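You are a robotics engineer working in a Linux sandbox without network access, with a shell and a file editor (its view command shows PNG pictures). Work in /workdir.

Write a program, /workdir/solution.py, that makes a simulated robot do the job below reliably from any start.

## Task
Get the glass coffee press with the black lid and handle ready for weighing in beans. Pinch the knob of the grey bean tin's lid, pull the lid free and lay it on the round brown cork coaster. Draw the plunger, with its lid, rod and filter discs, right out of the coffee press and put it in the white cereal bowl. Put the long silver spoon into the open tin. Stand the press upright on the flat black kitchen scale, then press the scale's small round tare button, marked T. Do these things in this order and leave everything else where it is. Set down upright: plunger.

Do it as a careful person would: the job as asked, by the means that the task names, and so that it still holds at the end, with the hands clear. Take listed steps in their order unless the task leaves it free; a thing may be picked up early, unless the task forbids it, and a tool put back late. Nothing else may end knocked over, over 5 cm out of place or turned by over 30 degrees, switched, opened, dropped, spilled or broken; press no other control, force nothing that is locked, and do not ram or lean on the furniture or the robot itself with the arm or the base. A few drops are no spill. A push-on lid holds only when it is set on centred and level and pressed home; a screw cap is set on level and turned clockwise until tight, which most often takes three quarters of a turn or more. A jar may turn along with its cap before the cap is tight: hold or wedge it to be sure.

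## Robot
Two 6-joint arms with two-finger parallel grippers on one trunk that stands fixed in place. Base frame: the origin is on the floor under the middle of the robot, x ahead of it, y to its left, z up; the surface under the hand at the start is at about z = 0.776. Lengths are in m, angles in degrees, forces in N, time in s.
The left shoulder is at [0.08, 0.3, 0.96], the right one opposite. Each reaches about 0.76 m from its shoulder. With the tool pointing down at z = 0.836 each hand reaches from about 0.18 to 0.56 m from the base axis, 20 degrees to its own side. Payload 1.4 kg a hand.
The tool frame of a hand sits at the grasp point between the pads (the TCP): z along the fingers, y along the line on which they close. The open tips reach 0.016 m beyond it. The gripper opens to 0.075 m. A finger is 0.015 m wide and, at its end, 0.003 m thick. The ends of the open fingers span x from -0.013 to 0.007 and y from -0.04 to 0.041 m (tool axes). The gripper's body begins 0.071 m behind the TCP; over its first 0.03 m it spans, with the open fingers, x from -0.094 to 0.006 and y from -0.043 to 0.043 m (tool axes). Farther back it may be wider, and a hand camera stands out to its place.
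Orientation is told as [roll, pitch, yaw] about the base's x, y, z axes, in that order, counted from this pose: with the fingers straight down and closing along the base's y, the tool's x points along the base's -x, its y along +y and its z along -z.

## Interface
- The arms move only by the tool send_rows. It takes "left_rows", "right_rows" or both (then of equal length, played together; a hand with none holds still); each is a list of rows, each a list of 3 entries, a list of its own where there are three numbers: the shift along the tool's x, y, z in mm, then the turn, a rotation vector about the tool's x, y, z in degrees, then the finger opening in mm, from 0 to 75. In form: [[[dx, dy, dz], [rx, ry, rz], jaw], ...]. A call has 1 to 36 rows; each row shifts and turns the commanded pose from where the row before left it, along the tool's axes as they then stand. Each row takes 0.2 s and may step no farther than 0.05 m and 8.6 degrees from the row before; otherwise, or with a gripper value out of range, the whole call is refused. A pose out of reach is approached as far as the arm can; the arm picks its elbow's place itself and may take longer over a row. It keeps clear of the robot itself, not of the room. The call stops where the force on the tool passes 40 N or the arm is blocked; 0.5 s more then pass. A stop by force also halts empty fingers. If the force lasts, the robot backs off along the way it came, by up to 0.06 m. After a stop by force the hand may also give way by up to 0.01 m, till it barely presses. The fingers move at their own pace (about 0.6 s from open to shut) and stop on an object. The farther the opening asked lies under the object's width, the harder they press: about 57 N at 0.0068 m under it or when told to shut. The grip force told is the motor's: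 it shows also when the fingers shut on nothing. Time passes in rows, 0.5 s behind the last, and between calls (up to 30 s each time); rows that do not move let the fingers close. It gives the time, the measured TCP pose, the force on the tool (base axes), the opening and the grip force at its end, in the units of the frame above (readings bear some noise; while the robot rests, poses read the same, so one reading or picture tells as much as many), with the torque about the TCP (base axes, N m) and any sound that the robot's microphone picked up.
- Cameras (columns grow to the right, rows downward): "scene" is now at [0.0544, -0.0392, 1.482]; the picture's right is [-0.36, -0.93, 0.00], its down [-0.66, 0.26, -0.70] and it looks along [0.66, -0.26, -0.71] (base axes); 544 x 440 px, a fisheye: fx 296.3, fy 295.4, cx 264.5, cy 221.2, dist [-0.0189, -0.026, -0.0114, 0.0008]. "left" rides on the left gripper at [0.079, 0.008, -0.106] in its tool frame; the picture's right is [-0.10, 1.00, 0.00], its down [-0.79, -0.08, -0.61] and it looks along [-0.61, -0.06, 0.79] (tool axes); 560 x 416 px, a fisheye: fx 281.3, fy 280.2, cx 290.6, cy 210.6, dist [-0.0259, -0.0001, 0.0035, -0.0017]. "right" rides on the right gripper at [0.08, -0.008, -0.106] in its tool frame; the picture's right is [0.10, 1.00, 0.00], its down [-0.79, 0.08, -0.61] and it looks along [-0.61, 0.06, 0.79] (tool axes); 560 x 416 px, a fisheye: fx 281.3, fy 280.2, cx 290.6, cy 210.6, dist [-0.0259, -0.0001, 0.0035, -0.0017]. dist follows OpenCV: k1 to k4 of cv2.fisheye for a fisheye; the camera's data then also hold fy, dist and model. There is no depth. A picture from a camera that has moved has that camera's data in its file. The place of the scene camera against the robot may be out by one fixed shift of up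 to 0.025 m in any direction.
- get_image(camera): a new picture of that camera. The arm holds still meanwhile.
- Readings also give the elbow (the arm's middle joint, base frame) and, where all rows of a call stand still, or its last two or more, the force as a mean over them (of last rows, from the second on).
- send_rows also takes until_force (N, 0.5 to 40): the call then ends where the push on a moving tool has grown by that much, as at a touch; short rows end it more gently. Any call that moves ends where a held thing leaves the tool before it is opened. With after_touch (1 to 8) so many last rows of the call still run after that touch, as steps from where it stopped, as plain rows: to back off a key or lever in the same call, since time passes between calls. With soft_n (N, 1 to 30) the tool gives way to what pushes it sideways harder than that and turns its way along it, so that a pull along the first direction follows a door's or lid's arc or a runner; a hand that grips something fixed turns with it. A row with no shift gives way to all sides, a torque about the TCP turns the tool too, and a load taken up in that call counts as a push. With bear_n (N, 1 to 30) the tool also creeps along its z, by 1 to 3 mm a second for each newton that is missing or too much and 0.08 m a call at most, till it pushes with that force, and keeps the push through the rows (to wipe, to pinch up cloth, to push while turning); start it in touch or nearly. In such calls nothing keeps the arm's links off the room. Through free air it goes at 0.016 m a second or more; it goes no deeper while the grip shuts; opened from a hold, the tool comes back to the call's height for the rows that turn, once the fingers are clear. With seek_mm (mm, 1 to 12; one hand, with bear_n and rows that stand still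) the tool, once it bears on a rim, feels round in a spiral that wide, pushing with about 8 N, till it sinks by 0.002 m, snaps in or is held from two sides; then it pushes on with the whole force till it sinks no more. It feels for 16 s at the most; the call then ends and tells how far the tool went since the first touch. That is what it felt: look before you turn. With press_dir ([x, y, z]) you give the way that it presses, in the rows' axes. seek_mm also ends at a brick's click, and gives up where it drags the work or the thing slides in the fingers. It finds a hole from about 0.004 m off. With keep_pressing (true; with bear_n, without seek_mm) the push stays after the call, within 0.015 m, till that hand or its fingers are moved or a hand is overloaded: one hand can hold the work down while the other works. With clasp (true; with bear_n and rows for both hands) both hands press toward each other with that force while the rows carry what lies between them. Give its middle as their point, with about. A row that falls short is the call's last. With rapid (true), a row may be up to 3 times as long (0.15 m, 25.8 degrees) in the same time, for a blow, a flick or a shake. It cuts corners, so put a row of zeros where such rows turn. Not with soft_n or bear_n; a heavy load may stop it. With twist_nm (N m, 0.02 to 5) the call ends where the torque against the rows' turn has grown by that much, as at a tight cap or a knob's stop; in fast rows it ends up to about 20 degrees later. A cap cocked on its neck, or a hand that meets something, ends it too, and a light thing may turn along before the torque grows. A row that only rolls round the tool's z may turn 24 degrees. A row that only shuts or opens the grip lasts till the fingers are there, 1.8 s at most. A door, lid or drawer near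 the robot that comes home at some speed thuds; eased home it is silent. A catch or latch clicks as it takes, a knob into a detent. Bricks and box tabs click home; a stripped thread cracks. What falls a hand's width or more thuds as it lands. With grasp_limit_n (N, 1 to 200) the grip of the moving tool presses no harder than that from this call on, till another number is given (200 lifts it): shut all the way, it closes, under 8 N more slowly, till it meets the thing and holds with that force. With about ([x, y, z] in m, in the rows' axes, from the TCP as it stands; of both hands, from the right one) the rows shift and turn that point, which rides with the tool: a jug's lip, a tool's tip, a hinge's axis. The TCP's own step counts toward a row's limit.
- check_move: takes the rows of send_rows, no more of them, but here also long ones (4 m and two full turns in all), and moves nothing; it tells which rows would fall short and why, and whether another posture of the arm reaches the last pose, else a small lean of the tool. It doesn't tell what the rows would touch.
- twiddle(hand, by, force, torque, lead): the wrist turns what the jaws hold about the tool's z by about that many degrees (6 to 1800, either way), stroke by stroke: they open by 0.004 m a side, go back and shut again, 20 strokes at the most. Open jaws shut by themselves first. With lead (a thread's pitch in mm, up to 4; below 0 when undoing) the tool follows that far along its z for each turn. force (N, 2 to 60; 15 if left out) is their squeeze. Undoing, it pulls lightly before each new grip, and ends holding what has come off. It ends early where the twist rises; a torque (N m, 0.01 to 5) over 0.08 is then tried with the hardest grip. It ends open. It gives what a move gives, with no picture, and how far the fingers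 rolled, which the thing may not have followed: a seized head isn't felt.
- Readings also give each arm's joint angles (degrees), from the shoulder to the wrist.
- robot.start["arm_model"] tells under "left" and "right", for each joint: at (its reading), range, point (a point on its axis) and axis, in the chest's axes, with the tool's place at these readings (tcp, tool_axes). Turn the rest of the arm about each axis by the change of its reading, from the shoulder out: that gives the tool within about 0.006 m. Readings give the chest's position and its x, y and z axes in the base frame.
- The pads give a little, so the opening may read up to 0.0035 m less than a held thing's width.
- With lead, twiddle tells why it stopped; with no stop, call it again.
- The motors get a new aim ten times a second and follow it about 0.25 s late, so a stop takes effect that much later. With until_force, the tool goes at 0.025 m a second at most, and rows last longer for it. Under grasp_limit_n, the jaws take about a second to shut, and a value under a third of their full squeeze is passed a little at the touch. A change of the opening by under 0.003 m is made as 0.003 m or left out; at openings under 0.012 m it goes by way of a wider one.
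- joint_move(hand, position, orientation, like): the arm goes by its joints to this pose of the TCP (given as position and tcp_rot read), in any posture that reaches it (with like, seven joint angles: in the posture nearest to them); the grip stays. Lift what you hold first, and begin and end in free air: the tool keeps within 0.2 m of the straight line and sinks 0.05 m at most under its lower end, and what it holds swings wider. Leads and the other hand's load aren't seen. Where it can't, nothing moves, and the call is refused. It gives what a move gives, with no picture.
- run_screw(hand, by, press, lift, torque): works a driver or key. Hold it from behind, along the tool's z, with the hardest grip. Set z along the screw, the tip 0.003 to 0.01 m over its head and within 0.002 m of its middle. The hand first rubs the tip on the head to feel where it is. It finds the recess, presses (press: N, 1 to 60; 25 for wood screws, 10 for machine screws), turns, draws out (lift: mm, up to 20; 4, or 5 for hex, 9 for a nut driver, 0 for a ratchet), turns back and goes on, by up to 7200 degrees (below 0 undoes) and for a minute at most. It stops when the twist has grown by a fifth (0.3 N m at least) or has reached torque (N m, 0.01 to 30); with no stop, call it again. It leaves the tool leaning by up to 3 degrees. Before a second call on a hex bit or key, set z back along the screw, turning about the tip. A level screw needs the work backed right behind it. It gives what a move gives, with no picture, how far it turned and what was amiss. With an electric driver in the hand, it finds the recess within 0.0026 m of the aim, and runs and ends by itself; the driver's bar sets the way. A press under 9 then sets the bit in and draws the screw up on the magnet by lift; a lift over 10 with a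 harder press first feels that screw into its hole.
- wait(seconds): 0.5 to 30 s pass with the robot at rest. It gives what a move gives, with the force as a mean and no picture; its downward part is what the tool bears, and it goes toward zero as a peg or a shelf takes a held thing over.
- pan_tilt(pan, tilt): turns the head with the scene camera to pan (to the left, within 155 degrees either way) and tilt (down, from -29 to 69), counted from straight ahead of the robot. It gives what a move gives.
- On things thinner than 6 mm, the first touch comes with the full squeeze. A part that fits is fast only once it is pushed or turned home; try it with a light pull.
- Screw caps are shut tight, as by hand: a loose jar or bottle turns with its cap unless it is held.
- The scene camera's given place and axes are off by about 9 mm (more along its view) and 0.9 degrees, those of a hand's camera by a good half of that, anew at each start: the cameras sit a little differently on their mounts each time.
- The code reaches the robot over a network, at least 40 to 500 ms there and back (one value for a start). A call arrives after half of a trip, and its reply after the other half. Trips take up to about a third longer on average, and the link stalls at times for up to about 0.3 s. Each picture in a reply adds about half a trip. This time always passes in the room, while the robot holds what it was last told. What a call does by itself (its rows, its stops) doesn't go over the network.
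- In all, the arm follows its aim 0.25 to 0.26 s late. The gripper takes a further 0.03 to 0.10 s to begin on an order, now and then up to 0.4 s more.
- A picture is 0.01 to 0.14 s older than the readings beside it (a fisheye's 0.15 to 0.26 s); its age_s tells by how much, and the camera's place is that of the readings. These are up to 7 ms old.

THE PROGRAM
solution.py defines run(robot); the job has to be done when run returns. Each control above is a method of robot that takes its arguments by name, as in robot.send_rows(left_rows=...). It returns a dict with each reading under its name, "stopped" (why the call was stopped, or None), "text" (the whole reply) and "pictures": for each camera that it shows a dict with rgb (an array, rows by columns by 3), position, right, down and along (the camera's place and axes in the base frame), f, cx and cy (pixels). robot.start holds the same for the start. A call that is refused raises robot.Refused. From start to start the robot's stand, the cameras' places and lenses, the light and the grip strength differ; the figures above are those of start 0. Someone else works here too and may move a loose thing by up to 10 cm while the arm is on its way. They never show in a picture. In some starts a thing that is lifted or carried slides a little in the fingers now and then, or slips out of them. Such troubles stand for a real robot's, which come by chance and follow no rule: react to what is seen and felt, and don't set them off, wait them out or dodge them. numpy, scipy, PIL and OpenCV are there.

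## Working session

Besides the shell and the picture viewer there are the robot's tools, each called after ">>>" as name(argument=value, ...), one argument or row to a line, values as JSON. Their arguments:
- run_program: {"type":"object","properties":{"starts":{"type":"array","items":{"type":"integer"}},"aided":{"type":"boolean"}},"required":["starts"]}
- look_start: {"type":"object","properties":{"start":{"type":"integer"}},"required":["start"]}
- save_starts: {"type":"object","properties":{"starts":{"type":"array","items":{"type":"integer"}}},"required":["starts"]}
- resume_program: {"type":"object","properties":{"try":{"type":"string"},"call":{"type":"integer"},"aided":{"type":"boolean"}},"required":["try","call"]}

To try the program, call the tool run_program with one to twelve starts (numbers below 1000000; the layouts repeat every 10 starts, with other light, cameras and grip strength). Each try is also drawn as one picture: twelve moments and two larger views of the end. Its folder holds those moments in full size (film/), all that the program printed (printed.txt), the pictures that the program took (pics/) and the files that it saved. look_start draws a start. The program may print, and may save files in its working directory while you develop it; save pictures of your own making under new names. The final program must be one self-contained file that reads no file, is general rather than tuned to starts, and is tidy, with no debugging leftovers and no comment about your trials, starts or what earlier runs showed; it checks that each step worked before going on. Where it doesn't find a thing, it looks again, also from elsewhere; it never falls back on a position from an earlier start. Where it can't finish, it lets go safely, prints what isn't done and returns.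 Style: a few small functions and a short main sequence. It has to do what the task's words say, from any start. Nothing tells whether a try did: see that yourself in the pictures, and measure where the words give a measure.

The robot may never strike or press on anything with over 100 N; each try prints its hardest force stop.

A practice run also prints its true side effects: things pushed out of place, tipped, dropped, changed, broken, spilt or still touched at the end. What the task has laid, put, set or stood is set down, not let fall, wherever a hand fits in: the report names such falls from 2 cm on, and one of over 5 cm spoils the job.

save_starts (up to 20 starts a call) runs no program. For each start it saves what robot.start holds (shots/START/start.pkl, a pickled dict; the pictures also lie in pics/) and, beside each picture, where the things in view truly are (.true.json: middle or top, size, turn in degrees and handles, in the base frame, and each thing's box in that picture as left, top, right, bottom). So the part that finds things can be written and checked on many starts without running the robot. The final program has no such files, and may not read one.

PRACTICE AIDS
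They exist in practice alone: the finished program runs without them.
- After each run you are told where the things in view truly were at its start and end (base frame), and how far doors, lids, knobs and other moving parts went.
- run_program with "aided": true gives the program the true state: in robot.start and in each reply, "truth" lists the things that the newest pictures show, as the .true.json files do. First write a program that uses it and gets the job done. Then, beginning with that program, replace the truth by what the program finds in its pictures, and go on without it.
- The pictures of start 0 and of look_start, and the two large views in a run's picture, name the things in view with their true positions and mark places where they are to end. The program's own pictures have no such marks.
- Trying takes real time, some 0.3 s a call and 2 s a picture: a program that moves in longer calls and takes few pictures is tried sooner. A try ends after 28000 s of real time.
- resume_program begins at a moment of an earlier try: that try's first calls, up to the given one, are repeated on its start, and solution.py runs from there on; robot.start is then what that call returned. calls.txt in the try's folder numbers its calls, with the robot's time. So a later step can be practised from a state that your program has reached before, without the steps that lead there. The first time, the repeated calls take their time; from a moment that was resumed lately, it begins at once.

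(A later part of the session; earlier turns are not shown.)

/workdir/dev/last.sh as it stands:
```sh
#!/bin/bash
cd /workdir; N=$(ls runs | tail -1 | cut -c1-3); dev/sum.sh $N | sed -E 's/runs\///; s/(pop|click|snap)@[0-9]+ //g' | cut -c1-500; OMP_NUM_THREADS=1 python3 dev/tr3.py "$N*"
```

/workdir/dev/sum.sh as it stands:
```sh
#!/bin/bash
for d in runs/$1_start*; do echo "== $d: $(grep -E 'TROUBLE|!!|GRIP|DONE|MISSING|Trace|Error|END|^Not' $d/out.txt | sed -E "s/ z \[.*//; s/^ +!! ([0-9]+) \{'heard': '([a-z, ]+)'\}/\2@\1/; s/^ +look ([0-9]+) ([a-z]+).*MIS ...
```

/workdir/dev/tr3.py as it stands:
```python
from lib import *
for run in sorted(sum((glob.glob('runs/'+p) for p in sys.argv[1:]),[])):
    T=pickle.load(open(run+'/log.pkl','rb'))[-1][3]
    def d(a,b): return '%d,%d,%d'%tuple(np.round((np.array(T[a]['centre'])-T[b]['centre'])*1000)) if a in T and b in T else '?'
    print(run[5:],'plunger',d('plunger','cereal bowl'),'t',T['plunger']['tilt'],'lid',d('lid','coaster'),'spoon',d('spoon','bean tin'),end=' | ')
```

```bash
cd /workdir && dev/last.sh; cat runs/051_start1091/out.txt | cut -c1-200 | head -150
```

```text
== 051_start1007: r [lid] r [plunger] s T: the spoon isn't where it was r T: this grip doesn't reach the spoon s r [spoon] r [press] [tare] END cpu 69 
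== 051_start103: l [lid] r [plunger] l [spoon] r l [press] [tare] END cpu 39 
== 051_start1055: r [lid] r [plunger] l !!111 T: stopped in row 6 (left hand): the held thing left the tool T: the spoon slipped l [spoon] r [press] T: not zero T: not zero T: not zero T: not zero T: not zero T: not zero T: not zero T: not zero T: not zero T: not zero Not done (the result doesn't look right): taring the scale END cpu 52 
== 051_start1076: r [lid] r [plunger] l [spoon] r [press] [tare] END cpu 31 
== 051_start1091: r [lid] r !!57 T: stopped in row 13 (right hand): the held thing left the tool thud@58 T: the plunger slipped [plunger] miss26scene l miss37scene [spoon] r [press] [tare] END cpu 51 
== 051_start306: r [lid] r !!54 T: stopped in row 8 (right hand): the held thing left the tool T: the plunger slipped r [plunger] l T: the spoon isn't where it was l [spoon] r [press] [tare] END cpu 45 
051_start1007 plunger 1,-3,82 t 3 lid 2,3,24 spoon 25,13,30 | 051_start103 plunger -1,-2,83 t 3 lid 0,2,25 spoon 28,2,31 | 051_start1055 plunger 2,0,83 t 1 lid 0,1,25 spoon 0,27,30 | 051_start1076 plunger 1,-2,83 t 2 lid -1,1,25 spoon 0,29,32 | 051_start1091 plunger -865,512,-749 t 100 lid 2,2,25 spoon 1,31,32 | 051_start306 plunger 0,-1,83 t 1 lid 1,6,25 spoon 3,31,32 |     . move 1 l 2.1 err [0 0 0] 0.3 lag [-0.   0.8  0.3 -0.3  0.   0.1] Fz -0.6 w 0.075 q [ 0 15 74 80 90  0]
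    . move 2 r 4.4 err [-1  0  0] 0.5 lag [ 0.1  1.  -0.   0.   0.1 -0. ] Fz -3.3 w 0.075 q [ 0 15 74 80 90  0]
  look 0 scene  
    search [(0.49, [0.6, -0.44]), (0.16, [0.66, -0.52]), (0.15, [0.71, -0.81])]
  locate press True counter press:0.80/171(25,-17,-3 y0) plunger:0.96/45(25,-17,-3) 
    search [(0.76, [0.82, -0.38]), (0.43, [0.65, -0.37]), (0.43, [0.81, -0.4])]
  locate scale True counter scale:0.85/113(38,-21,-3 y0) 
    search [(0.58, [0.61, -0.21]), (0.22, [0.85, -0.78]), (0.21, [0.81, -0.85])]
  locate tin True counter tin:0.67/39(25,-13,-3) lid:0.59/134(25,-13,-3) 
    search [(0.93, [0.53, -0.08]), (0.23, [0.69, -1.0]), (0.18, [0.6, -0.88])]
  locate coaster True counter coaster:0.97/95(23,-10,-3) 
    search [(0.53, [0.6, -0.62]), (0.38, [0.68, 0.57]), (0.3, [0.81, -0.76])]
  locate bowl True counter bowl:0.79/66(23,-28,-4) 
  not yet lid
  grip cost lid 0.3 right
GRIP lid right z [ 0.55  0.15 -0.82] turn 0.0 cpu 10
    . reach 11 r 30.3 err [1 2 1] 0.7 lag [-0.1 -0.7  0.7 -0.  -0.   0.2] Fz -2.0 w 0.05 q [ 8 24 74 47 86 -6]
  look 1 right right:0.87/111 lid:0.64/133(12,-3,-3) plunger:0.83/32(11,-7,-3) press:0.66/32(11,-6,-3 y0) scale:0.77/113(15,-6,-4 y0) tin:0.54/44(12,-3,-4) coaster:0.98/77(12,-2,-4) 
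    . reach 13 r 33.8 err [0 1 1] 0.3 lag [-0.1 -0.8 -0.2  0.3 -0.2 -0.4] Fz 2.5 w 0.05 q [12 32 77 37 89 -1]
  look 2 right right:0.85/112 lid:0.66/125(10,-3,-3) scale:0.85/120(13,-6,-4 y0) tin:0.67/39(10,-3,-4) coaster:0.97/77(10,-2,-4) 
    . move 15 r 37.3 err [1 1 3] 0.3 lag [-0.1 -0.7  0.1  0.8 -0.1 -0.3] Fz -0.1 w 0.05 q [12 39 74 33 90 -1]
    . settle 18 r 41.3 err [2 0 2] 0.4 lag [ 0.  -0.8 -0.4 -0.9  0.1 -0.2] Fz 0.1 w 0.05 q [12 39 74 33 90 -1]
    . set_jaw 19 r 45.0 0 lag [ 0.1 -0.8 -0.4 -1.   0.3  0. ] Fz 1.9 w 0.0205 q [12 39 74 32 90 -1]
    . set_jaw 20 r 46.8 0 lag [ 0.1 -0.7 -0.7 -0.7  0.3  0.2] Fz 2.9 w 0.0204 q [12 39 73 33 90  0]
    !! 21 {'heard': 'pop'}
    . bear 21 r 48.0 0.7 lag [ 0.1 -0.5 -0.3 -0.6  0.2  0.3] Fz 2.5 w 0.0201 q [12 39 74 32 90  0]
    . move 22 r 51.0 err [0 0 0] 0.2 lag [ 0.   0.8  0.6 -0.1 -0.   0.3] Fz -1.7 w 0.0202 q [12 39 65 43 90  0]
    . set_jaw 23 r 52.7 0 lag [-0.   0.8  0.7 -0.1 -0.2  0.3] Fz -2.7 w 0.0203 q [12 39 65 43 89  0]
  look 3 right lid:0.82/108(9,-3,-3) scale:0.82/120(13,-6,-4 y0) tin:0.69/33(11,-3,-4) coaster:0.98/46(10,-2,-4) 
      route room 30/32 obst 19 up 0.00 0.08 cpu 0.0
    . reach 25 r 57.7 err [0 4 2] 0.7 lag [ 0.1 -0.4 -0.5  0.8  0.2  0.3] Fz 1.2 w 0.0201 q [28 36 87 22 87 -4]
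  look 4 right lid:0.82/109(8,-2,-3) tin:0.76/59(11,-3,-3) coaster:0.92/55(9,-2,-3) 
  look 5 scene lid:0.72/60(8,-2,-3) plunger:0.89/38(9,-6,-2) scale:0.86/43(12,-6,-3 y0) coaster:0.95/34(10,-2,-3) bowl:0.62/45(8,-13,-3) 
    . move 28 r 60.7 err [-1  1  0] 0.3 lag [ 0.3 -0.3  0.3  0.2  0.3  0. ] Fz 0.1 w 0.0201 q [27 37 86 24 87 -4]
    . move 29 r 62.7 err [2 1 1] 0.4 lag [ 0.2 -0.3 -0.6  0.8 -0.2  0.1] Fz 1.4 w 0.0201 q [27 38 88 20 86 -4]
    . settle 29 r 62.7 err [2 1 1] 0.4 lag [ 0.2 -0.3 -0.6  0.8 -0.2  0.1] Fz 1.4 w 0.0201 q [27 38 88 20 86 -4]
    . move 30 r 64.6 err [2 1 3] 0.8 lag [ 0.1 -0.7 -0.2  0.3 -0.2  0.2] Fz 1.4 w 0.0205 q [27 39 90 17 87 -4]
    . bear 31 r 65.9 0.0 lag [ 0.1 -1.  -0.3 -0.1 -0.2  0.2] Fz 2.0 w 0.0205 q [27 39 90 17 87 -4]
    . set_jaw 33 r 68.9 21.0 lag [ 0.  -0.   0.  -0.1 -0.1  0. ] Fz 0.5 w 0.0215 q [27 39 90 17 87 -4]
    . set_jaw 34 r 70.6 24.5 lag [ 0.  -0.1  0.  -0.1 -0.1  0. ] Fz 0.2 w 0.0245 q [27 39 90 17 87 -4]
    . set_jaw 35 r 72.5 50 lag [ 0.  -0.1  0.  -0.1 -0.1  0. ] Fz -0.4 w 0.0505 q [27 39 90 17 87 -4]
    . move 36 r 75.4 err [-1 -1 -3] 0.3 lag [ 0.2  0.9 -0.1 -0.8  0.3  0.2] Fz -0.6 w 0.0505 q [27 31 95 20 86 -5]
  released lid(7,-4,-3) plunger(9,-6,-2) press(9,-6,-2 y0) scale(12,-6,-3 y0) tin(11,-3,-3) coaster(9,-2,-3) bowl(8,-13,-3)
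  look 6 right right:0.72/111 lid:0.83/125(9,-3,-2) tin:0.72/91(11,-3,-2) coaster:0.92/39(9,-3,-2) 
  look 7 scene lid:0.70/134(8,-2,-2) plunger:0.95/41(9,-7,-1) press:0.78/165(9,-6,-2 y0) scale:0.73/106(11,-6,-2 y0) tin:0.69/95(10,-3,-2) bowl:0.82/71(8,-13,-2) 
DONE lid
  look 8 scene lid:0.70/134(8,-1,-2) plunger:0.97/41(9,-7,-1) press:0.80/159(9,-7,-2 y0) scale:0.74/107(11,-6,-3 y0) tin:0.70/95(9,-3,-3) bowl:0.82/70(8,-13,-2) 
  not yet plunger
  grip cost plunger 0.23 right
GRIP plunger right z [ 0.    0.91 -0.42] turn 0.0 cpu 13
    . reach 46 r 91.7 err [ 1  1 -3] 0.5 lag [-0.1 -0.3 -0.3  0.4  0.1  0.3] Fz 1.9 w 0.0605 q [-19 -13 122   8  77  -4]
  look 9 right right:0.89/107 plunger:0.91/89(9,-6,-1) press:0.79/70(9,-6,-2 y0) scale:0.84/52(11,-6,-2 y0) tin:0.81/45(10,-3,-2) bowl:0.64/32(8,-12,-2) 
    . reach 48 r 94.4 err [-1  0 -2] 0.5 lag [-0.4 -0.4  0.3  1.  -0.8 -0.4] Fz -0.7 w 0.0605 q [-15   5 114  -3  82  -3]
  look 10 right right:0.91/107 plunger:0.83/93(8,-5,-1) press:0.62/74(8,-5,-2 y0) scale:0.75/34(11,-6,-2 y0) tin:0.86/29(9,-3,-2) 
    . move 50 r 98.0 err [-1  0 -1] 0.1 lag [-0.3 -0.7  0.8  0.3 -0.3 -0.3] Fz -0.1 w 0.0605 q [-14  14 109  -7  83  -2]
    . settle 50 r 98.0 err [-1  0 -1] 0.1 lag [-0.3 -0.7  0.8  0.3 -0.3 -0.3] Fz -0.1 w 0.0605 q [-14  14 109  -7  83  -2]
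    . set_jaw 51 r 101.7 0 lag [-0.1 -0.4  0.3  0.4 -0.3 -0.2] Fz -0.2 w 0.0303 q [-14  15 108  -7  83  -2]
    . set_jaw 52 r 103.4 0 lag [-0.1 -0.4  0.3  0.4 -0.3 -0.2] Fz 0.0 w 0.0297 q [-14  15 108  -7  83  -2]
    . bear 53 r 104.7 1.3 lag [-0.2  0.   0.7  1.7 -0.3 -0.2] Fz -1.3 w 0.0297 q [-14  15 108  -7  83  -2]
    . move 54 r 111.9 err [ 1  0 -1] 0.1 lag [-0.2  0.   0.8  0.7 -0.2 -0.1] Fz -5.0 w 0.029 q [-14  17  64  35  83  -2]
    . set_jaw 55 r 113.6 0 lag [-0.2  0.   0.8  0.7 -0.2 -0.1] Fz -4.6 w 0.029 q [-14  17  64  35  83  -2]
  look 11 right plunger:0.84/116(7,-3,-1) 
      route room 44/48 obst 23 up 0.00 0.16 cpu 0.0
    !! 57 {'stopped': 'stopped in row 13 (right hand): the held thing left the tool; the commanded pose is now the measured one', 'heard': 'thud, thud'}
TROUBLE stopped in row 13 (right hand): the held thing left the tool; the commanded pose is now the measured one
    !! 58 {'heard': 'thud'}
    . set_jaw 58 r 119.7 0 lag [0.  0.4 0.6 1.5 0.  0. ] Fz 0.4 w 0.0 q [-29  17  61  21  92   2]
    . set_jaw 60 r 123.0 12.5 lag [-0.   0.1  0.3  1.2 -0.2  0. ] Fz 1.2 w 0.013 q [-29  17  61  22  92   2]
    . set_jaw 61 r 124.8 16 lag [-0.   0.1  0.3  1.1 -0.2  0. ] Fz 0.5 w 0.016 q [-29  17  61  22  92   2]
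    . set_jaw 62 r 126.8 60 lag [-0.   0.1  0.3  1.1 -0.   0. ] Fz 1.2 w 0.0605 q [-29  17  61  22  92   2]
    . move 63 r 129.8 err [  1   0 -11] 2.0 lag [-0.   1.3 -0.5  1.9 -0.1  0. ] Fz 1.1 w 0.0605 q [-29   8  72  23  92   2]
  released lid(8,-1,-2) press(8,-5,-2 y0) scale(11,-6,-2 y0) tin(9,-3,-2) coaster(8,-1,-2) bowl(7,-11,-2)
TROUBLE the plunger slipped
  look 12 scene lid:0.66/134(8,-1,-2) press:0.80/201(8,-5,-2 y0) scale:0.73/106(11,-6,-2 y0) tin:0.71/95(9,-3,-2) bowl:0.85/68(7,-11,-2) 
  locate plunger False None plunger:0.38/99w0.39 
  look 13 scene lid:0.69/134(8,-1,-2) press:0.80/201(9,-5,-2 y0) scale:0.74/106(11,-6,-2 y0) tin:0.73/95(9,-3,-2) bowl:0.86/68(7,-11,-2) 
  locate plunger False None plunger:0.37/99w0.39 
  look 14 scene lid:0.67/134(8,-1,-2) press:0.81/201(9,-5,-2 y0) scale:0.73/106(11,-6,-2 y0) tin:0.75/95(9,-3,-2) bowl:0.86/68(7,-11,-2) 
  locate plunger False None plunger:0.38/98w0.40 
  look 15 scene lid:0.69/133(8,-1,-2) press:0.81/206(8,-5,-2 y0) scale:0.72/108(11,-6,-2 y0) tin:0.75/95(9,-3,-2) bowl:0.90/66(7,-11,-2) 
  locate plunger False None plunger:0.36/101w0.38 
  look 16 scene lid:0.72/133(8,0,-2) press:0.82/205(8,-6,-2 y0) scale:0.72/108(11,-6,-2 y0) tin:0.75/95(9,-3,-2) bowl:0.89/66(7,-11,-2) 
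  locate plunger False None plunger:0.37/99w0.39 
  look 17 scene lid:0.70/133(8,0,-2) press:0.81/205(8,-6,-2 y0) scale:0.73/108(11,-6,-2 y0) tin:0.75/95(9,-3,-2) bowl:0.90/66(7,-11,-2) 
  locate plunger False None plunger:0.38/99w0.39 
  look 18 scene lid:0.69/133(8,0,-2) press:0.83/198(8,-6,-2 y0) scale:0.77/107(11,-6,-2 y0) tin:0.70/95(9,-3,-2) bowl:0.80/72(7,-12,-2) 
  locate plunger False None plunger:0.40/99w0.41 
  look 19 scene lid:0.68/133(8,0,-2) press:0.84/198(8,-6,-2 y0) scale:0.77/107(11,-6,-2 y0) tin:0.70/95(9,-3,-2) bowl:0.62/31(7,-12,-2) 
  locate plunger False None plunger:0.35/101w0.37 
  look 20 scene lid:0.70/133(8,0,-2) press:0.84/197(8,-6,-2 y0) scale:0.78/107(11,-6,-2 y0) tin:0.70/95(9,-3,-2) bowl:0.81/72(7,-12,-2) 
  locate plunger False None plunger:0.37/99w0.39 
  look 21 scene lid:0.65/133(8,0,-2) press:0.75/141(9,-6,-2 y0) scale:0.79/106(11,-6,-2 y0) tin:0.74/95(9,-3,-2) 
  locate plunger False None  
  look 22 scene lid:0.65/133(8,0,-2) press:0.75/141(9,-6,-2 y0) scale:0.78/106(11,-6,-2 y0) tin:0.73/95(9,-3,-2) 
  locate plunger False None  
  look 23 scene lid:0.66/133(8,0,-2) press:0.75/141(9,-6,-2 y0) scale:0.77/106(11,-6,-2 y0) tin:0.74/95(9,-3,-2) 
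  locate plunger False None  
  look 24 scene lid:0.64/133(8,0,-2) press:0.85/200(9,-6,-2 y0) scale:0.78/72(11,-6,-2 y0) tin:0.64/95(8,-3,-2) bowl:0.86/71(8,-12,-2) 
  locate plunger False None plunger:0.42/100w0.43 
  look 25 scene lid:0.65/133(8,0,-2) press:0.84/72(9,-6,-2 y0) scale:0.79/74(11,-6,-2 y0) tin:0.68/95(8,-3,-2) 
  locate plunger True bowl plunger:0.86/21(902,-505,830 t1/100) 
DONE plunger
  look 26 scene lid:0.66/134(8,0,-2) press:0.81/202(9,-6,-2 y0) scale:0.73/108(11,-6,-2 y0) tin:0.71/95(8,-3,-2) bowl:0.88/53(8,-12,-2) plunger:0.41/103w0.42(902,-505,830 t1/100) MISSING
  locate plunger False bowl plunger:0.37/99w0.39(902,-505,830 t1/100) 
  look 27 right right:0.64/107 press:0.75/152(9,-5,-2 y0) scale:0.54/61w0.42(11,-5,-3 y0) tin:0.73/51(8,-2,-3) bowl:0.48/44(8,-11,-2) plunger:0.07/91w0.09(901,-504,830 t1/100) 
    search [(0.45, [0.9, -0.77]), (0.43, [0.91, -0.73]), (0.42, [0.69, -0.31])]
  look 28 right right:0.46/107 lid:0.85/123(8,0,-3) press:0.75/90(9,-5,-2 y0) scale:0.77/120(11,-5,-3 y0) tin:0.68/95(8,-2,-3) coaster:0.98/18(7,0,-3) 
    search [(0.52, [0.68, -0.09]), (0.43, [0.76, -0.71]), (0.42, [0.93, -0.77])]
  look 29 right right:0.43/107w0.44 lid:0.81/136(8,1,-3) press:0.50/30(9,-5,-2 y0) scale:0.78/85(11,-4,-3 y0) tin:0.79/95(8,-2,-3) coaster:0.39/5(7,0,-3) 
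    search [(0.63, [0.69, -0.07]), (0.51, [0.69, -0.1]), (0.49, [0.69, -0.09])]
  look 30 right right:0.39/107w0.40 lid:0.67/132(8,0,-3) scale:0.93/28(11,-5,-3 y0) tin:0.74/55(8,-2,-3) coaster:0.00/2(7,0,-3) 
    search [(0.69, [0.68, -0.07]), (0.54, [0.69, -0.1]), (0.44, [0.69, -0.12])]
  spoon True 0.69 (8,1,-4 y1)
  not yet spoon
  stroke spoon 2.46 left [ 0.2   0.74 -0.64] [-0.075  0.014  0.004]
  grip cost spoon 6.2 left
  grip cost spoon 6.2 left
GRIP spoon left z [ 0.34  0.66 -0.66] turn 0.0 cpu 29
    . reach 160 l 319.5 err [-1  0 -1] 0.2 lag [-0.2 -0.7  0.8  0.4  0.2 -0.5] Fz 0.2 w 0.0323 q [ 23  45  86   1  85 104]
  look 31 left left:0.83/118 lid:0.70/71(6,0,-4) 
  spoon True 0.67 (4,1,-5 y0)
    . reach 162 l 322.6 err [0 0 1] 0.2 lag [-0.2 -0.8  0.5 -0.3  0.5  0.3] Fz 1.8 w 0.0323 q [ 24  63  65   4  83 103]
  look 32 left left:0.72/118 
  spoon True 0.66 (5,1,-5 y0)
    . move 164 l 326.3 err [ 2 -1 13] 1.0 lag [-0.3 -1.6  0.3 -0.4 -0.   0.3] Fz 3.4 w 0.0322 q [ 24  78  40  13  82 102]
    . bear 165 l 327.8 -2.5 lag [-0.2 -2.6 -0.9 -2.5 -0.6  0.6] Fz 5.7 w 0.0321 q [ 24  78  40  13  82 102]
    . steer [  0.   0. -11.] [0.6777, -0.0481, 0.806] [-8.6, 5.6, 7.4]
    . set_jaw 167 l 333.0 0 lag [-0.4 -2.5 -0.8 -3.6 -1.   0.6] Fz 6.2 w 0.0025 q [ 24  80  39  11  81 102]
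    . set_jaw 168 l 334.8 0 lag [-0.4 -2.5 -0.7 -3.6 -0.9  0.7] Fz 5.3 w 0.0018 q [ 24  80  39  11  81 102]
    . bear 169 l 336.5 0.3 lag [-0.3 -1.  -0.2 -1.  -0.1  0.3] Fz 0.5 w 0.0018 q [ 24  80  39  11  82 102]
    . move 170 l 338.9 err [ -4   2 -14] 1.9 lag [-0.2  1.9 -0.6  1.  -0.2 -0. ] Fz -2.7 w 0.0018 q [ 24  77  39  16  81 102]
    . set_jaw 171 l 340.6 0 lag [-0.2  1.9 -0.5  0.9 -0.2 -0. ] Fz -2.7 w 0.0018 q [ 24  77  39  16  81 102]
  look 33 left  
      route room 28/30 obst 32 up 0.10 0.00 cpu 0.1
    . reach 173 l 346.5 err [ 1  0 -9] 0.8 lag [-0.2  1.4 -0.1  0.8 -0.1  0.3] Fz 0.2 w 0.0018 q [36 53 60 -9 83 39]
  look 34 left plunger:0.18/66w0.20(900,-504,829 t1/100) 
  look 35 scene lid:0.64/123(6,0,-4) press:0.81/201(8,-5,-4 y0) scale:0.73/108(10,-5,-4 y0) tin:0.73/70(7,-2,-4) bowl:0.85/55(7,-11,-4) plunger:0.30/100w0.31(900,-504,829 t1/100) 
    . move 176 l 349.7 err [ 0  0 -8] 0.8 lag [-0.2  1.3  0.6  0.6  0.2  0.1] Fz -2.4 w 0.0018 q [36 52 60 -9 83 39]
    . move 177 l 354.1 err [0 0 0] 0.4 lag [-0.2 -0.7 -0.2  1.2 -0.  -0.6] Fz 1.8 w 0.0018 q [ 37  60  68 -25  85  39]
    . settle 177 l 354.1 err [0 0 0] 0.4 lag [-0.2 -0.7 -0.2  1.2 -0.  -0.6] Fz 1.8 w 0.0018 q [ 37  60  68 -25  85  39]
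    . move 178 l 355.9 err [0 0 4] 0.3 lag [-0.2 -1.  -0.2  1.1  0.2 -0.6] Fz 2.5 w 0.0018 q [ 37  61  68 -27  85  40]
    . bear 179 l 357.2 0.0 lag [-0.2 -0.7 -0.2  0.   0.2 -0.4] Fz 0.1 w 0.0018 q [ 37  62  69 -28  84  40]
    . set_jaw 181 l 360.4 12.5 lag [-0.1  0.  -0.  -0.   0.1 -0.1] Fz -0.1 w 0.0128 q [ 37  62  69 -28  85  40]
    . set_jaw 182 l 362.2 16 lag [-0.   0.   0.  -0.   0.1 -0.1] Fz -0.1 w 0.0158 q [ 37  62  69 -28  85  40]
    . set_jaw 183 l 364.1 32 lag [-0.1 -0.   0.  -0.7 -0.1 -0.1] Fz -1.4 w 0.0318 q [ 37  62  69 -28  84  40]
    . move 184 l 367.0 err [-1  0 -4] 0.5 lag [ 0.3  0.8 -0.2  0.5  0.7  0.2] Fz -1.8 w 0.0318 q [ 37  52  87 -36  84  40]
  released lid(6,0,-4) press(8,-5,-4 y0) scale(10,-5,-4 y0) tin(7,-4,-4) coaster(6,0,-4) bowl(7,-11,-4) plunger(900,-504,829 t1/100) spoon(17,-17,10 y-5 t59/48)
  look 36 left left:0.83/118 press:0.53/79(8,-5,-2 y0) tin:0.78/63(7,-4,-3) 
  look 37 scene lid:0.70/134(6,0,-3) press:0.79/203(8,-5,-2 y0) scale:0.72/108(10,-4,-3 y0) tin:0.63/82(7,-4,-3) bowl:0.90/54(8,-11,-3) plunger:0.35/102w0.36(901,-504,830 t1/100) MISSING
  locate plunger False bowl plunger:0.37/98w0.38(901,-504,830 t1/100) 
```

View /workdir/runs/051_start1091/film.png

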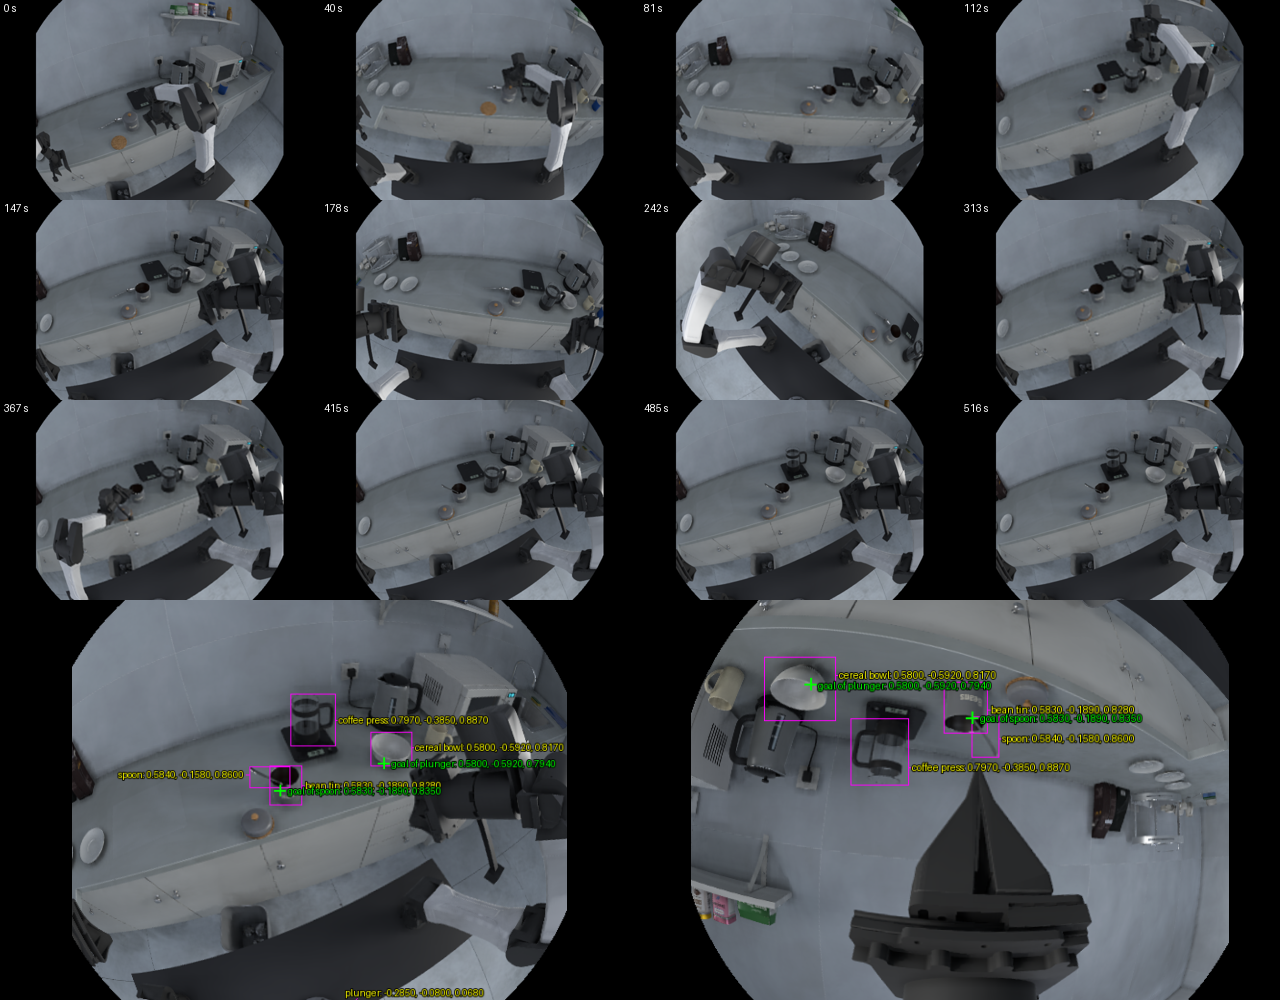

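```bash
cd /workdir && cat src/p3_search.py src/p5_rig.py
```

```text
# ---------------------------------------------------------------- searching the counter

def square(half, step):
    """Level offsets on a grid."""
    ticks = np.arange(-half, half + step / 2, step)
    return np.array(list(itertools.product(ticks, ticks, [0.0])))


class Search:
    """Scores many poses of one thing in one picture by its outline, as a start for the fit."""

    pivot = np.zeros(3)

    def __init__(self, world, view, name):
        self.view, self.camera = view, world.in_camera(view, ["base"], world.mean)[0]
        clear = world.clear_mask(view, name if world.known(name) else None, world.riders(name))
        self.image = np.where(clear[..., None] > 0, view.maps, np.nan)
        self.shape = [(apply(world.seat(rider), points), tone) for rider in world.riders(name) if rider != "spoon"
                      for points, tone in SHAPES[rider]] + SHAPES[name]

    def probe(self, pose, offsets, points):
        """The picture's values at the thing's points (columns), for each offset of its pose (rows)."""
        points = apply(self.camera @ pose, points) + (offsets @ self.camera[:3, :3].T)[:, None]
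        return sample(self.image, self.view.project(points.astype(np.float32)))

    def score(self, pose, offsets, rough):
        count = 40 + 10 * len(self.shape)
        points, outward, tones = outline(self.shape, inverse(self.camera @ pose)[:3, 3], count)
        outward = outward * (0.007 if rough else 0.004)
        inside, outside = self.probe(pose, offsets, points - outward), self.probe(pose, offsets, points + outward)
        steps, clutter, scores = inside - outside, outside - np.roll(outside, 1, 1), []
        for tone in set(tones):
            edge, noise = (np.tanh(contrast(values[:, tones == tone], tone) / 3) for values in (steps, clutter))
            scores.append(np.nan_to_num(edge - 0.5 * abs(noise)).mean(1))
        return np.mean(scores, 0) * min(2 * len(points) / count, 1)

    def best(self, poses, offsets, rough, count):
        """The best (score, pose) pairs among these poses at these offsets, each at a place of its own."""
        scores = np.array([self.score(pose, offsets, rough) for pose in poses])
        places, found = np.array(poses)[:, None, :3, 3] + offsets, []
        for _ in range(count):
            i, k = np.unravel_index(np.argmax(scores), scores.shape)
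            found.append((scores[i, k], shift(*offsets[k]) @ poses[i]))
            scores[np.linalg.norm(places - places[i, k], axis=2) < 0.04] = -1
        return found

    def polish(self, pose, turns, half=0.012):
        pivot = shift(*apply(pose, self.pivot))
        poses = [pivot @ spin(2, turn) @ inverse(pivot) @ pose for turn in np.radians(turns)]
        return self.best(poses, square(half, 0.003), False, 1)[0]

    def everywhere(self, stance, rough_turns, fine_turns):
        """Likely (score, pose) pairs within the arms' reach, the best first."""
        tiles = [tile for tile in square(1.0, 0.2) + stance[2, 3] * UP
                 if min(np.linalg.norm(tile - shoulder(hand)) for hand in SIDE) < 0.95
                 and unit(apply(self.camera, tile))[2] > 0.5]
        poses = [shift(*tile[:2]) @ spin(2, turn) @ stance for tile in tiles for turn in np.radians(rough_turns)]
        found = [self.polish(pose, fine_turns) for _, pose in self.best(poses, square(0.095, 0.01), True, 8)]
        return sorted(found, key=first, reverse=True)


def strip(begin, end, *sides):
    """Points along the spoon and to its sides, given in mm."""
    return np.vstack([spoon_handle(np.linspace(begin, end, 9) / 1000) + [0, y / 1000, 0] for y in sides])


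class SpoonSearch(Search):
    """The mirroring spoon has no steady outline: it shows as fine detail and glints on the plain counter."""

    pivot = np.array([0.064, 0, 0])
    blob = [lathe([(8, 8), (17, 10)], x=64)[::4]], [lathe([(42, 0), (54, 0)], x=64)[::3]]
    whole = ([strip(36, 92, -8, -4, 0, 4, 8), strip(-30, 25, -3, 0, 3), strip(-92, -35, -4, 0, 4),
              strip(46, 82, 11, 16), strip(46, 82, -11, -16)],
             [strip(104, 130, -8, 0, 8), strip(40, 90, -40, -33, 33, 40), strip(-30, 24, -20, -15, 15, 20),
              strip(-100, -35, -20, -14, 14, 20), strip(-135, -104, -3, 3)])

    def __init__(self, world, view):
        super().__init__(world, view, "spoon")
        light = view.maps[..., 0]
        clear = cv2.erode(np.isfinite(self.image[..., 0]).astype(np.uint8), np.ones((7, 7))) > 0
        detail = blur(abs(blur(light, 0.8) - blur(light, 2)), 1.3)
        detail = np.tanh((detail / max(3.5 * np.median(detail[clear]), 0.01)) ** 2)
        glints = cv2.morphologyEx(light, cv2.MORPH_TOPHAT, np.ones((15, 15)))
        self.image = np.where(clear[..., None], np.dstack([detail, glints, light]), np.nan)

    def match(self, pose, offsets, pattern):
        """How well the strips on the spoon are filled with detail, and those around it are free of it."""
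        filled, free = ([self.probe(pose, offsets, points)[..., 0] for points in strips] for strips in pattern)
        shares = [np.nan_to_num(values, nan=0.55).mean(1) for values in filled + [1 - values for values in free]]
        return (np.mean(shares, 0) + np.min(shares, 0)) / 2

    def score(self, pose, offsets, rough):
        filled, free = pattern = self.blob if rough else self.whole
        glints = [np.nan_to_num(self.probe(pose, offsets, points)[..., 1]).max(1) for points in filled[:3]]
        uneven = np.ma.masked_invalid(self.probe(pose, offsets, np.vstack(free))[..., 2]).std(1).filled(1)
        return self.match(pose, offsets, pattern) * (0.6 + np.minimum(glints, 0.4).mean(0)) - uneven

    def sideways(self, pose):
        """The best (score, pose) close beside a pose; the score is nil if the spoon has moved along its length."""
        steps = np.array(list(itertools.product(np.linspace(-0.1, 0.1, 21), np.linspace(-0.024, 0.024, 33), [0])))
        turns = np.radians(range(-8, 9))
        scores = np.array([self.match(pose @ spin(2, turn), steps @ pose[:3, :3].T, self.whole) for turn in turns])
        scores -= 0.15 * abs(turns)[:, None] + 0.2 * np.linalg.norm(steps, axis=1)
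        i, k = np.unravel_index(np.argmax(scores), scores.shape)
        return scores[i, k] * (abs(steps[k, 0]) < 0.035), pose @ shift(y=steps[k, 1]) @ spin(2, turns[i])


SEATED, DROPPED = spread(1.0, 0.3), spread(5.0, 4.0)
NESTS = {"lid": ("tin", shift(z=0.115)), "plunger": ("press", shift(z=0.215))}
PLACES = {"lid": ("coaster", shift(z=0.006 + FOOT["lid"])), "plunger": ("bowl", shift(z=0.0145 + FOOT["plunger"])),
          "press": ("scale", shift(0, 0.018, 0.018))}
TURNS = {"press": (range(0, 360, 45), range(0, 360, 8)), "scale": (range(0, 360, 12), range(-8, 9, 2)),
         "spoon": ([0], range(0, 360, 3))}


def sliding(name, distance):
    """Doubt about a thing that may have slid by some mm on what it stands on."""
    return spread([distance, distance, 0.05], [0.01, 0.01, distance / 2 if name in TURNS else 0.01])


def guesses(world, view, name):
    """Where a lost thing may be: (score, pose, what carries it, doubt), on other things first."""
    rough_turns, fine_turns = TURNS.get(name, ([0], [0]))
    for holder, seat in (perches[name] for perches in (PLACES, NESTS) if name in perches):
        if world.known(holder):
            trial = world.supposing(name, holder, seat, DROPPED)
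            yield *Search(trial, view, name).polish(trial.pose(name), fine_turns, 0.03), holder, DROPPED
    if name != "plunger":
        stance = shift(z=world.counter + FOOT.get(name, 0))
        found = Search(world, view, name).everywhere(stance, rough_turns, fine_turns)
        marks, radius = ([name], 0.25) if world.known(name) else (world.things, 0.45)
        near = [(score, pose) for score, pose in found
                if min((gap(pose, world.pose(mark))[0] for mark in marks), default=0) < radius]
        for score, pose in near[:2]:
            yield score, pose, "counter", sliding(name, 15)


def locate(world, view, name):
    """Looks for a thing, with what it carries, everywhere in the picture, and tells whether it is found."""
    names, trials = [name, *(set(world.riders(name)) - {"spoon"})], []
    for score, pose, holder, doubt in guesses(world, view, name):
        if score > (0.27 if holder == "counter" else 0.12):
            trial = world.supposing(name, holder, inverse(world.pose(holder)) @ pose, doubt)
            hits, seen, _ = np.sum(list(trial.fit(view, names)[2].values()), 0)
            if hits > 0.52 * (seen + 2):
                trials.append((score + hits / seen, trial))
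    _, trial = max(trials, key=first, default=(0, None))
    found = trial is not None and name in trial.observe(view, names)
    if found:
        vars(world).update(vars(trial))
    return found


def note_spoon(world, score, pose):
    """Takes a sighting of the lying spoon if it is good enough, and tells whether it is."""
    world.forget("spoon")
    if score > 0.5:
        world.put("spoon", "counter", shift(z=-world.counter) @ pose, sliding("spoon", 3))
    return score > 0.5


def sight_spoon(world, view):
    """The likeliest (score, pose) of the lying spoon; far from the tin it is less likely."""
    found = SpoonSearch(world, view).everywhere(shift(z=world.counter), *TURNS["spoon"])
    tin = world.pose("tin")
    return max(((score - 0.4 * max(gap(pose, tin)[0] - 0.3, 0), pose) for score, pose in found), key=first)


def patch(world, view, image, name, xs, ys, height):
    """An image's values on a level grid on a thing."""
    points = np.dstack([*np.meshgrid(xs, ys), np.full((len(ys), len(xs)), height)])
    return sample(image, view.project(apply(world.in_camera(view, [name], world.mean)[0], points)))


def spoon_in_tin(world, view):
    """Whether the spoon shows as a light streak across the tin's dark mouth."""
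    ticks = np.linspace(-0.04, 0.04, 41)
    mouth = np.hypot(*np.meshgrid(ticks, ticks)) < 0.037
    light, clear = (patch(world, view, image, "tin", ticks, ticks, 0.09)
                    for image in (view.maps[..., 0], world.clear_mask(view, "tin", ["spoon"])))
    streaks = cv2.morphologyEx(blur(light, 1), cv2.MORPH_TOPHAT, np.ones((11, 11))) * clear
    return np.percentile(streaks[mouth], 98) > 0.48


def shows_zero(world, view):
    """Whether the scale's display holds a short reading, which leaves both of its ends blank."""
    ticks = np.linspace(-0.027, 0.027, 55)
    light = patch(world, view, view.maps[..., 0], "scale", ticks, np.linspace(-0.093, -0.077, 17), 0.018)
    ink = np.ptp(light, axis=0)
    return ink[abs(ticks) > 0.02].mean() < 0.4 * ink[abs(ticks) < 0.016].mean()


# ---------------------------------------------------------------- moving and looking

STIFFNESS = np.array([80, 80, 80, 10.5, 10.5, 10.5])  # N m for each radian that a joint gives way
FRICTION = np.radians([0.22, 0.6, 0.45, 0.55, 0.35, 0.35])  # how far a joint trails its aim
SLOW, STEADY, BRISK = 0.007, 0.018, 0.035  # m a row
PARKINGS = np.radians([[-50, -14, 98, 66, 90, 0], [10, -45, 100, 85, 90, 0], [-110, -14, 98, 66, 90, 0]])
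PEERING = np.radians([45, 35, 80, 55, 100])  # all joints but the first, with the hand's camera looking straight down


class Rig:
    """Drives the robot in true poses, making up for its soft joints."""

    def __init__(self, robot):
        self.robot, self.readings, self.world = robot, robot.start, World(robot.start)
        self.aim = dict(self.world.joints)
        self.jaw = dict.fromkeys(SIDE, 75)
        self.load = dict.fromkeys(SIDE, (0.0, np.zeros(3)))
        self.parkings, self.refuge, self.origin = list(PARKINGS), dict(self.aim), None

    def call(self, control, **arguments):
        try:
            self.readings = getattr(self.robot, control)(**arguments)
        except self.robot.Refused as refusal:
            raise Trouble(f"{control} was refused: {refusal}") from refusal
        self.world.joints = {hand: solve_joints(hand, read_pose(self.readings, hand)) for hand in SIDE}

    def sag(self, hand, q):
        """What has to be added to the joints' aims for them to bear the hand's load."""
        weight, point = self.load[hand]
        heights = np.array([apply(links(hand, q + step)[-1], point)[2] for step in 1e-5 * np.eye(7, 6)])
        return weight * (heights[:6] - heights[6]) / 1e-5 / STIFFNESS

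    def play(self, hand, aims, rest=0, **options):
        """Sends one row for each of these joint aims, and then some rows that stand still."""
        aims = [self.aim[hand], *np.clip(aims, JOINT_MIN - np.radians([0, 0, 5, 0, 0, 0]), JOINT_MAX)]
        poses = [links(hand, q)[-1] for q in aims + aims[-1:] * rest]
        twists = [to_twist(inverse(a) @ b) for a, b in zip(poses, poses[1:])]
        rows = [[(1000 * twist[:3]).tolist(), np.degrees(twist[3:]).tolist(), self.jaw[hand]] for twist in twists]
        for done in range(0, len(rows), 36):
            self.call("send_rows", **{hand + "_rows": rows[done:done + 36]}, **options)
            stop = self.readings["stopped"] or next((key for key in self.readings if "out of reach" in key), None)
            if stop:
                self.aim[hand] = self.world.joints[hand] + self.sag(hand, self.world.joints[hand])
                raise Trouble(stop)
        self.aim[hand] = aims[-1]

    def follow(self, hand, path, pace):
        """Goes along a joint path, with the aims ahead of it by the friction and the sag."""
        q, aims = self.world.joints[hand], []
        lead = np.clip(self.aim[hand] - self.sag(hand, q) - q, -2.5 * FRICTION, 2.5 * FRICTION)
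        for goal in path:
            marks = [links(hand, mark)[-1] for mark in np.linspace(q, goal, 9)]
            count = 8 * np.max([np.divide(gap(a, b), (pace, 6.0)) for a, b in zip(marks, marks[1:])])
            for step in np.diff(np.linspace(q, goal, int(np.ceil(count - 0.01)) + 1), axis=0):
                q, lead = q + step, lead + np.clip(FRICTION * np.sign(step) - lead, -2 * abs(step), 2 * abs(step))
                aims.append(q + lead + self.sag(hand, q))
        if aims:
            self.play(hand, [(self.aim[hand] + aims[0]) / 2, *aims], rest=1)

    def nudge(self, hand, change):
        count = int(abs(change).max() / 0.025) + 2
        self.play(hand, np.linspace(self.aim[hand], self.aim[hand] + change, count)[1:], rest=1)

    def steer(self, hand, motion):
        """Moves the tool's aim, and so keeps up its push on what it touches; a stretched arm stops short."""
        change = solve_joints(hand, motion @ links(hand, self.aim[hand])[-1]) - self.aim[hand]
        self.nudge(hand, change / max(abs(change).max() / 0.09, 1))

    def move(self, hand, pose, pace=SLOW):
        """Moves the tool in a straight line."""
        path = [self.world.joints_for(hand, mark) for mark in line(self.world.pose(hand), pose, 0.9 * pace)]
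        self.follow(hand, path, pace)

    def settle(self, hand, pose):
        """Corrects what is left of the way to a pose in free air."""
        for _ in range(3):
            if gap(self.world.pose(hand), pose)[0] > 0.003:
                self.nudge(hand, np.clip(self.world.joints_for(hand, pose) - self.world.joints[hand], -0.03, 0.03))

    def bear(self, hand, weight, point=None):
        """Takes up a weight (N; below zero it presses down) at a point of the tool's frame."""
        q = self.world.joints[hand]
        before = self.sag(hand, q)
        self.load[hand] = weight, self.load[hand][1] if point is None else point
        self.nudge(hand, self.sag(hand, q) - before)

    def set_jaw(self, hand, opening, squeeze=200):
        self.jaw[hand] = opening
        self.play(hand, [self.aim[hand]], rest=3, grasp_limit_n=squeeze)
        return self.readings[hand + "_width"]

    def travel(self, hand, goal):
        route = Space(self.world, hand, self.jaw[hand]).route(self.world.joints[hand], goal)
        self.follow(hand, route, STEADY if self.world.riders(hand) else BRISK)

    def swing(self, hand, posture):
        """Folds an empty arm up, high over the counter, and only then turns it to a folded posture."""
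        if abs(self.world.joints[hand] - posture).max() > 0.05:
            self.travel(hand, np.r_[self.world.joints[hand][0], posture[1:]])
            pose = links(hand, posture)[-1]
            angles = Rotation.from_matrix((pose @ inverse(pointing(0, 0)))[:3, :3]).as_euler("xyz", degrees=True)
            self.call("joint_move", hand=hand, position=pose[:3, 3].tolist(), orientation=angles.tolist(),
                      like=np.insert(np.degrees(posture), 2, 0).tolist())
            self.aim[hand] = posture

    def assume(self, hand, posture):
        """Takes an arm to a posture by any free way."""
        if not self.world.riders(hand) and abs(posture[0] - self.world.joints[hand][0]) > 0.4:
            self.swing(hand, np.r_[posture[0], PARKINGS[0][1:]])
        self.travel(hand, posture)

    def reach(self, hand, pose):
        self.assume(hand, np.clip(self.world.joints_for(hand, pose), JOINT_MIN, JOINT_MAX))

    def park(self):
        """Clears the scene camera's view; a hand that holds something goes back over where it took it."""
        for hand in SIDE:
            if self.world.riders(hand):
                self.travel(hand, self.refuge[hand])
            else:
                self.swing(hand, self.parkings[0])

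    def picture(self, camera):
        return View(camera, self.robot.get_image(camera=camera)["pictures"][camera], self.readings)

    def look(self, camera, wanted):
        """Refines all that a camera shows. Gives the view, and for each wanted thing in it whether it is in place."""
        world, view = self.world, self.picture(camera)
        if camera in SIDE:
            world.age(camera)
            if self.jaw[camera]:
                world.observe(view, [camera])
        shown = world.in_view(view)
        seen = world.observe(view, shown)
        for name in (*wanted, *world.riders(camera)):
            if name in shown and name not in seen:
                if world.holder[name] == camera:
                    world.allow_slip(name)
                else:
                    world.loosen(name, sliding(name, 8) if world.holder[name] == "counter" else DROPPED)
                seen = seen + world.observe(view, [name])
        return view, {name: name in seen for name in wanted if name in shown}
```

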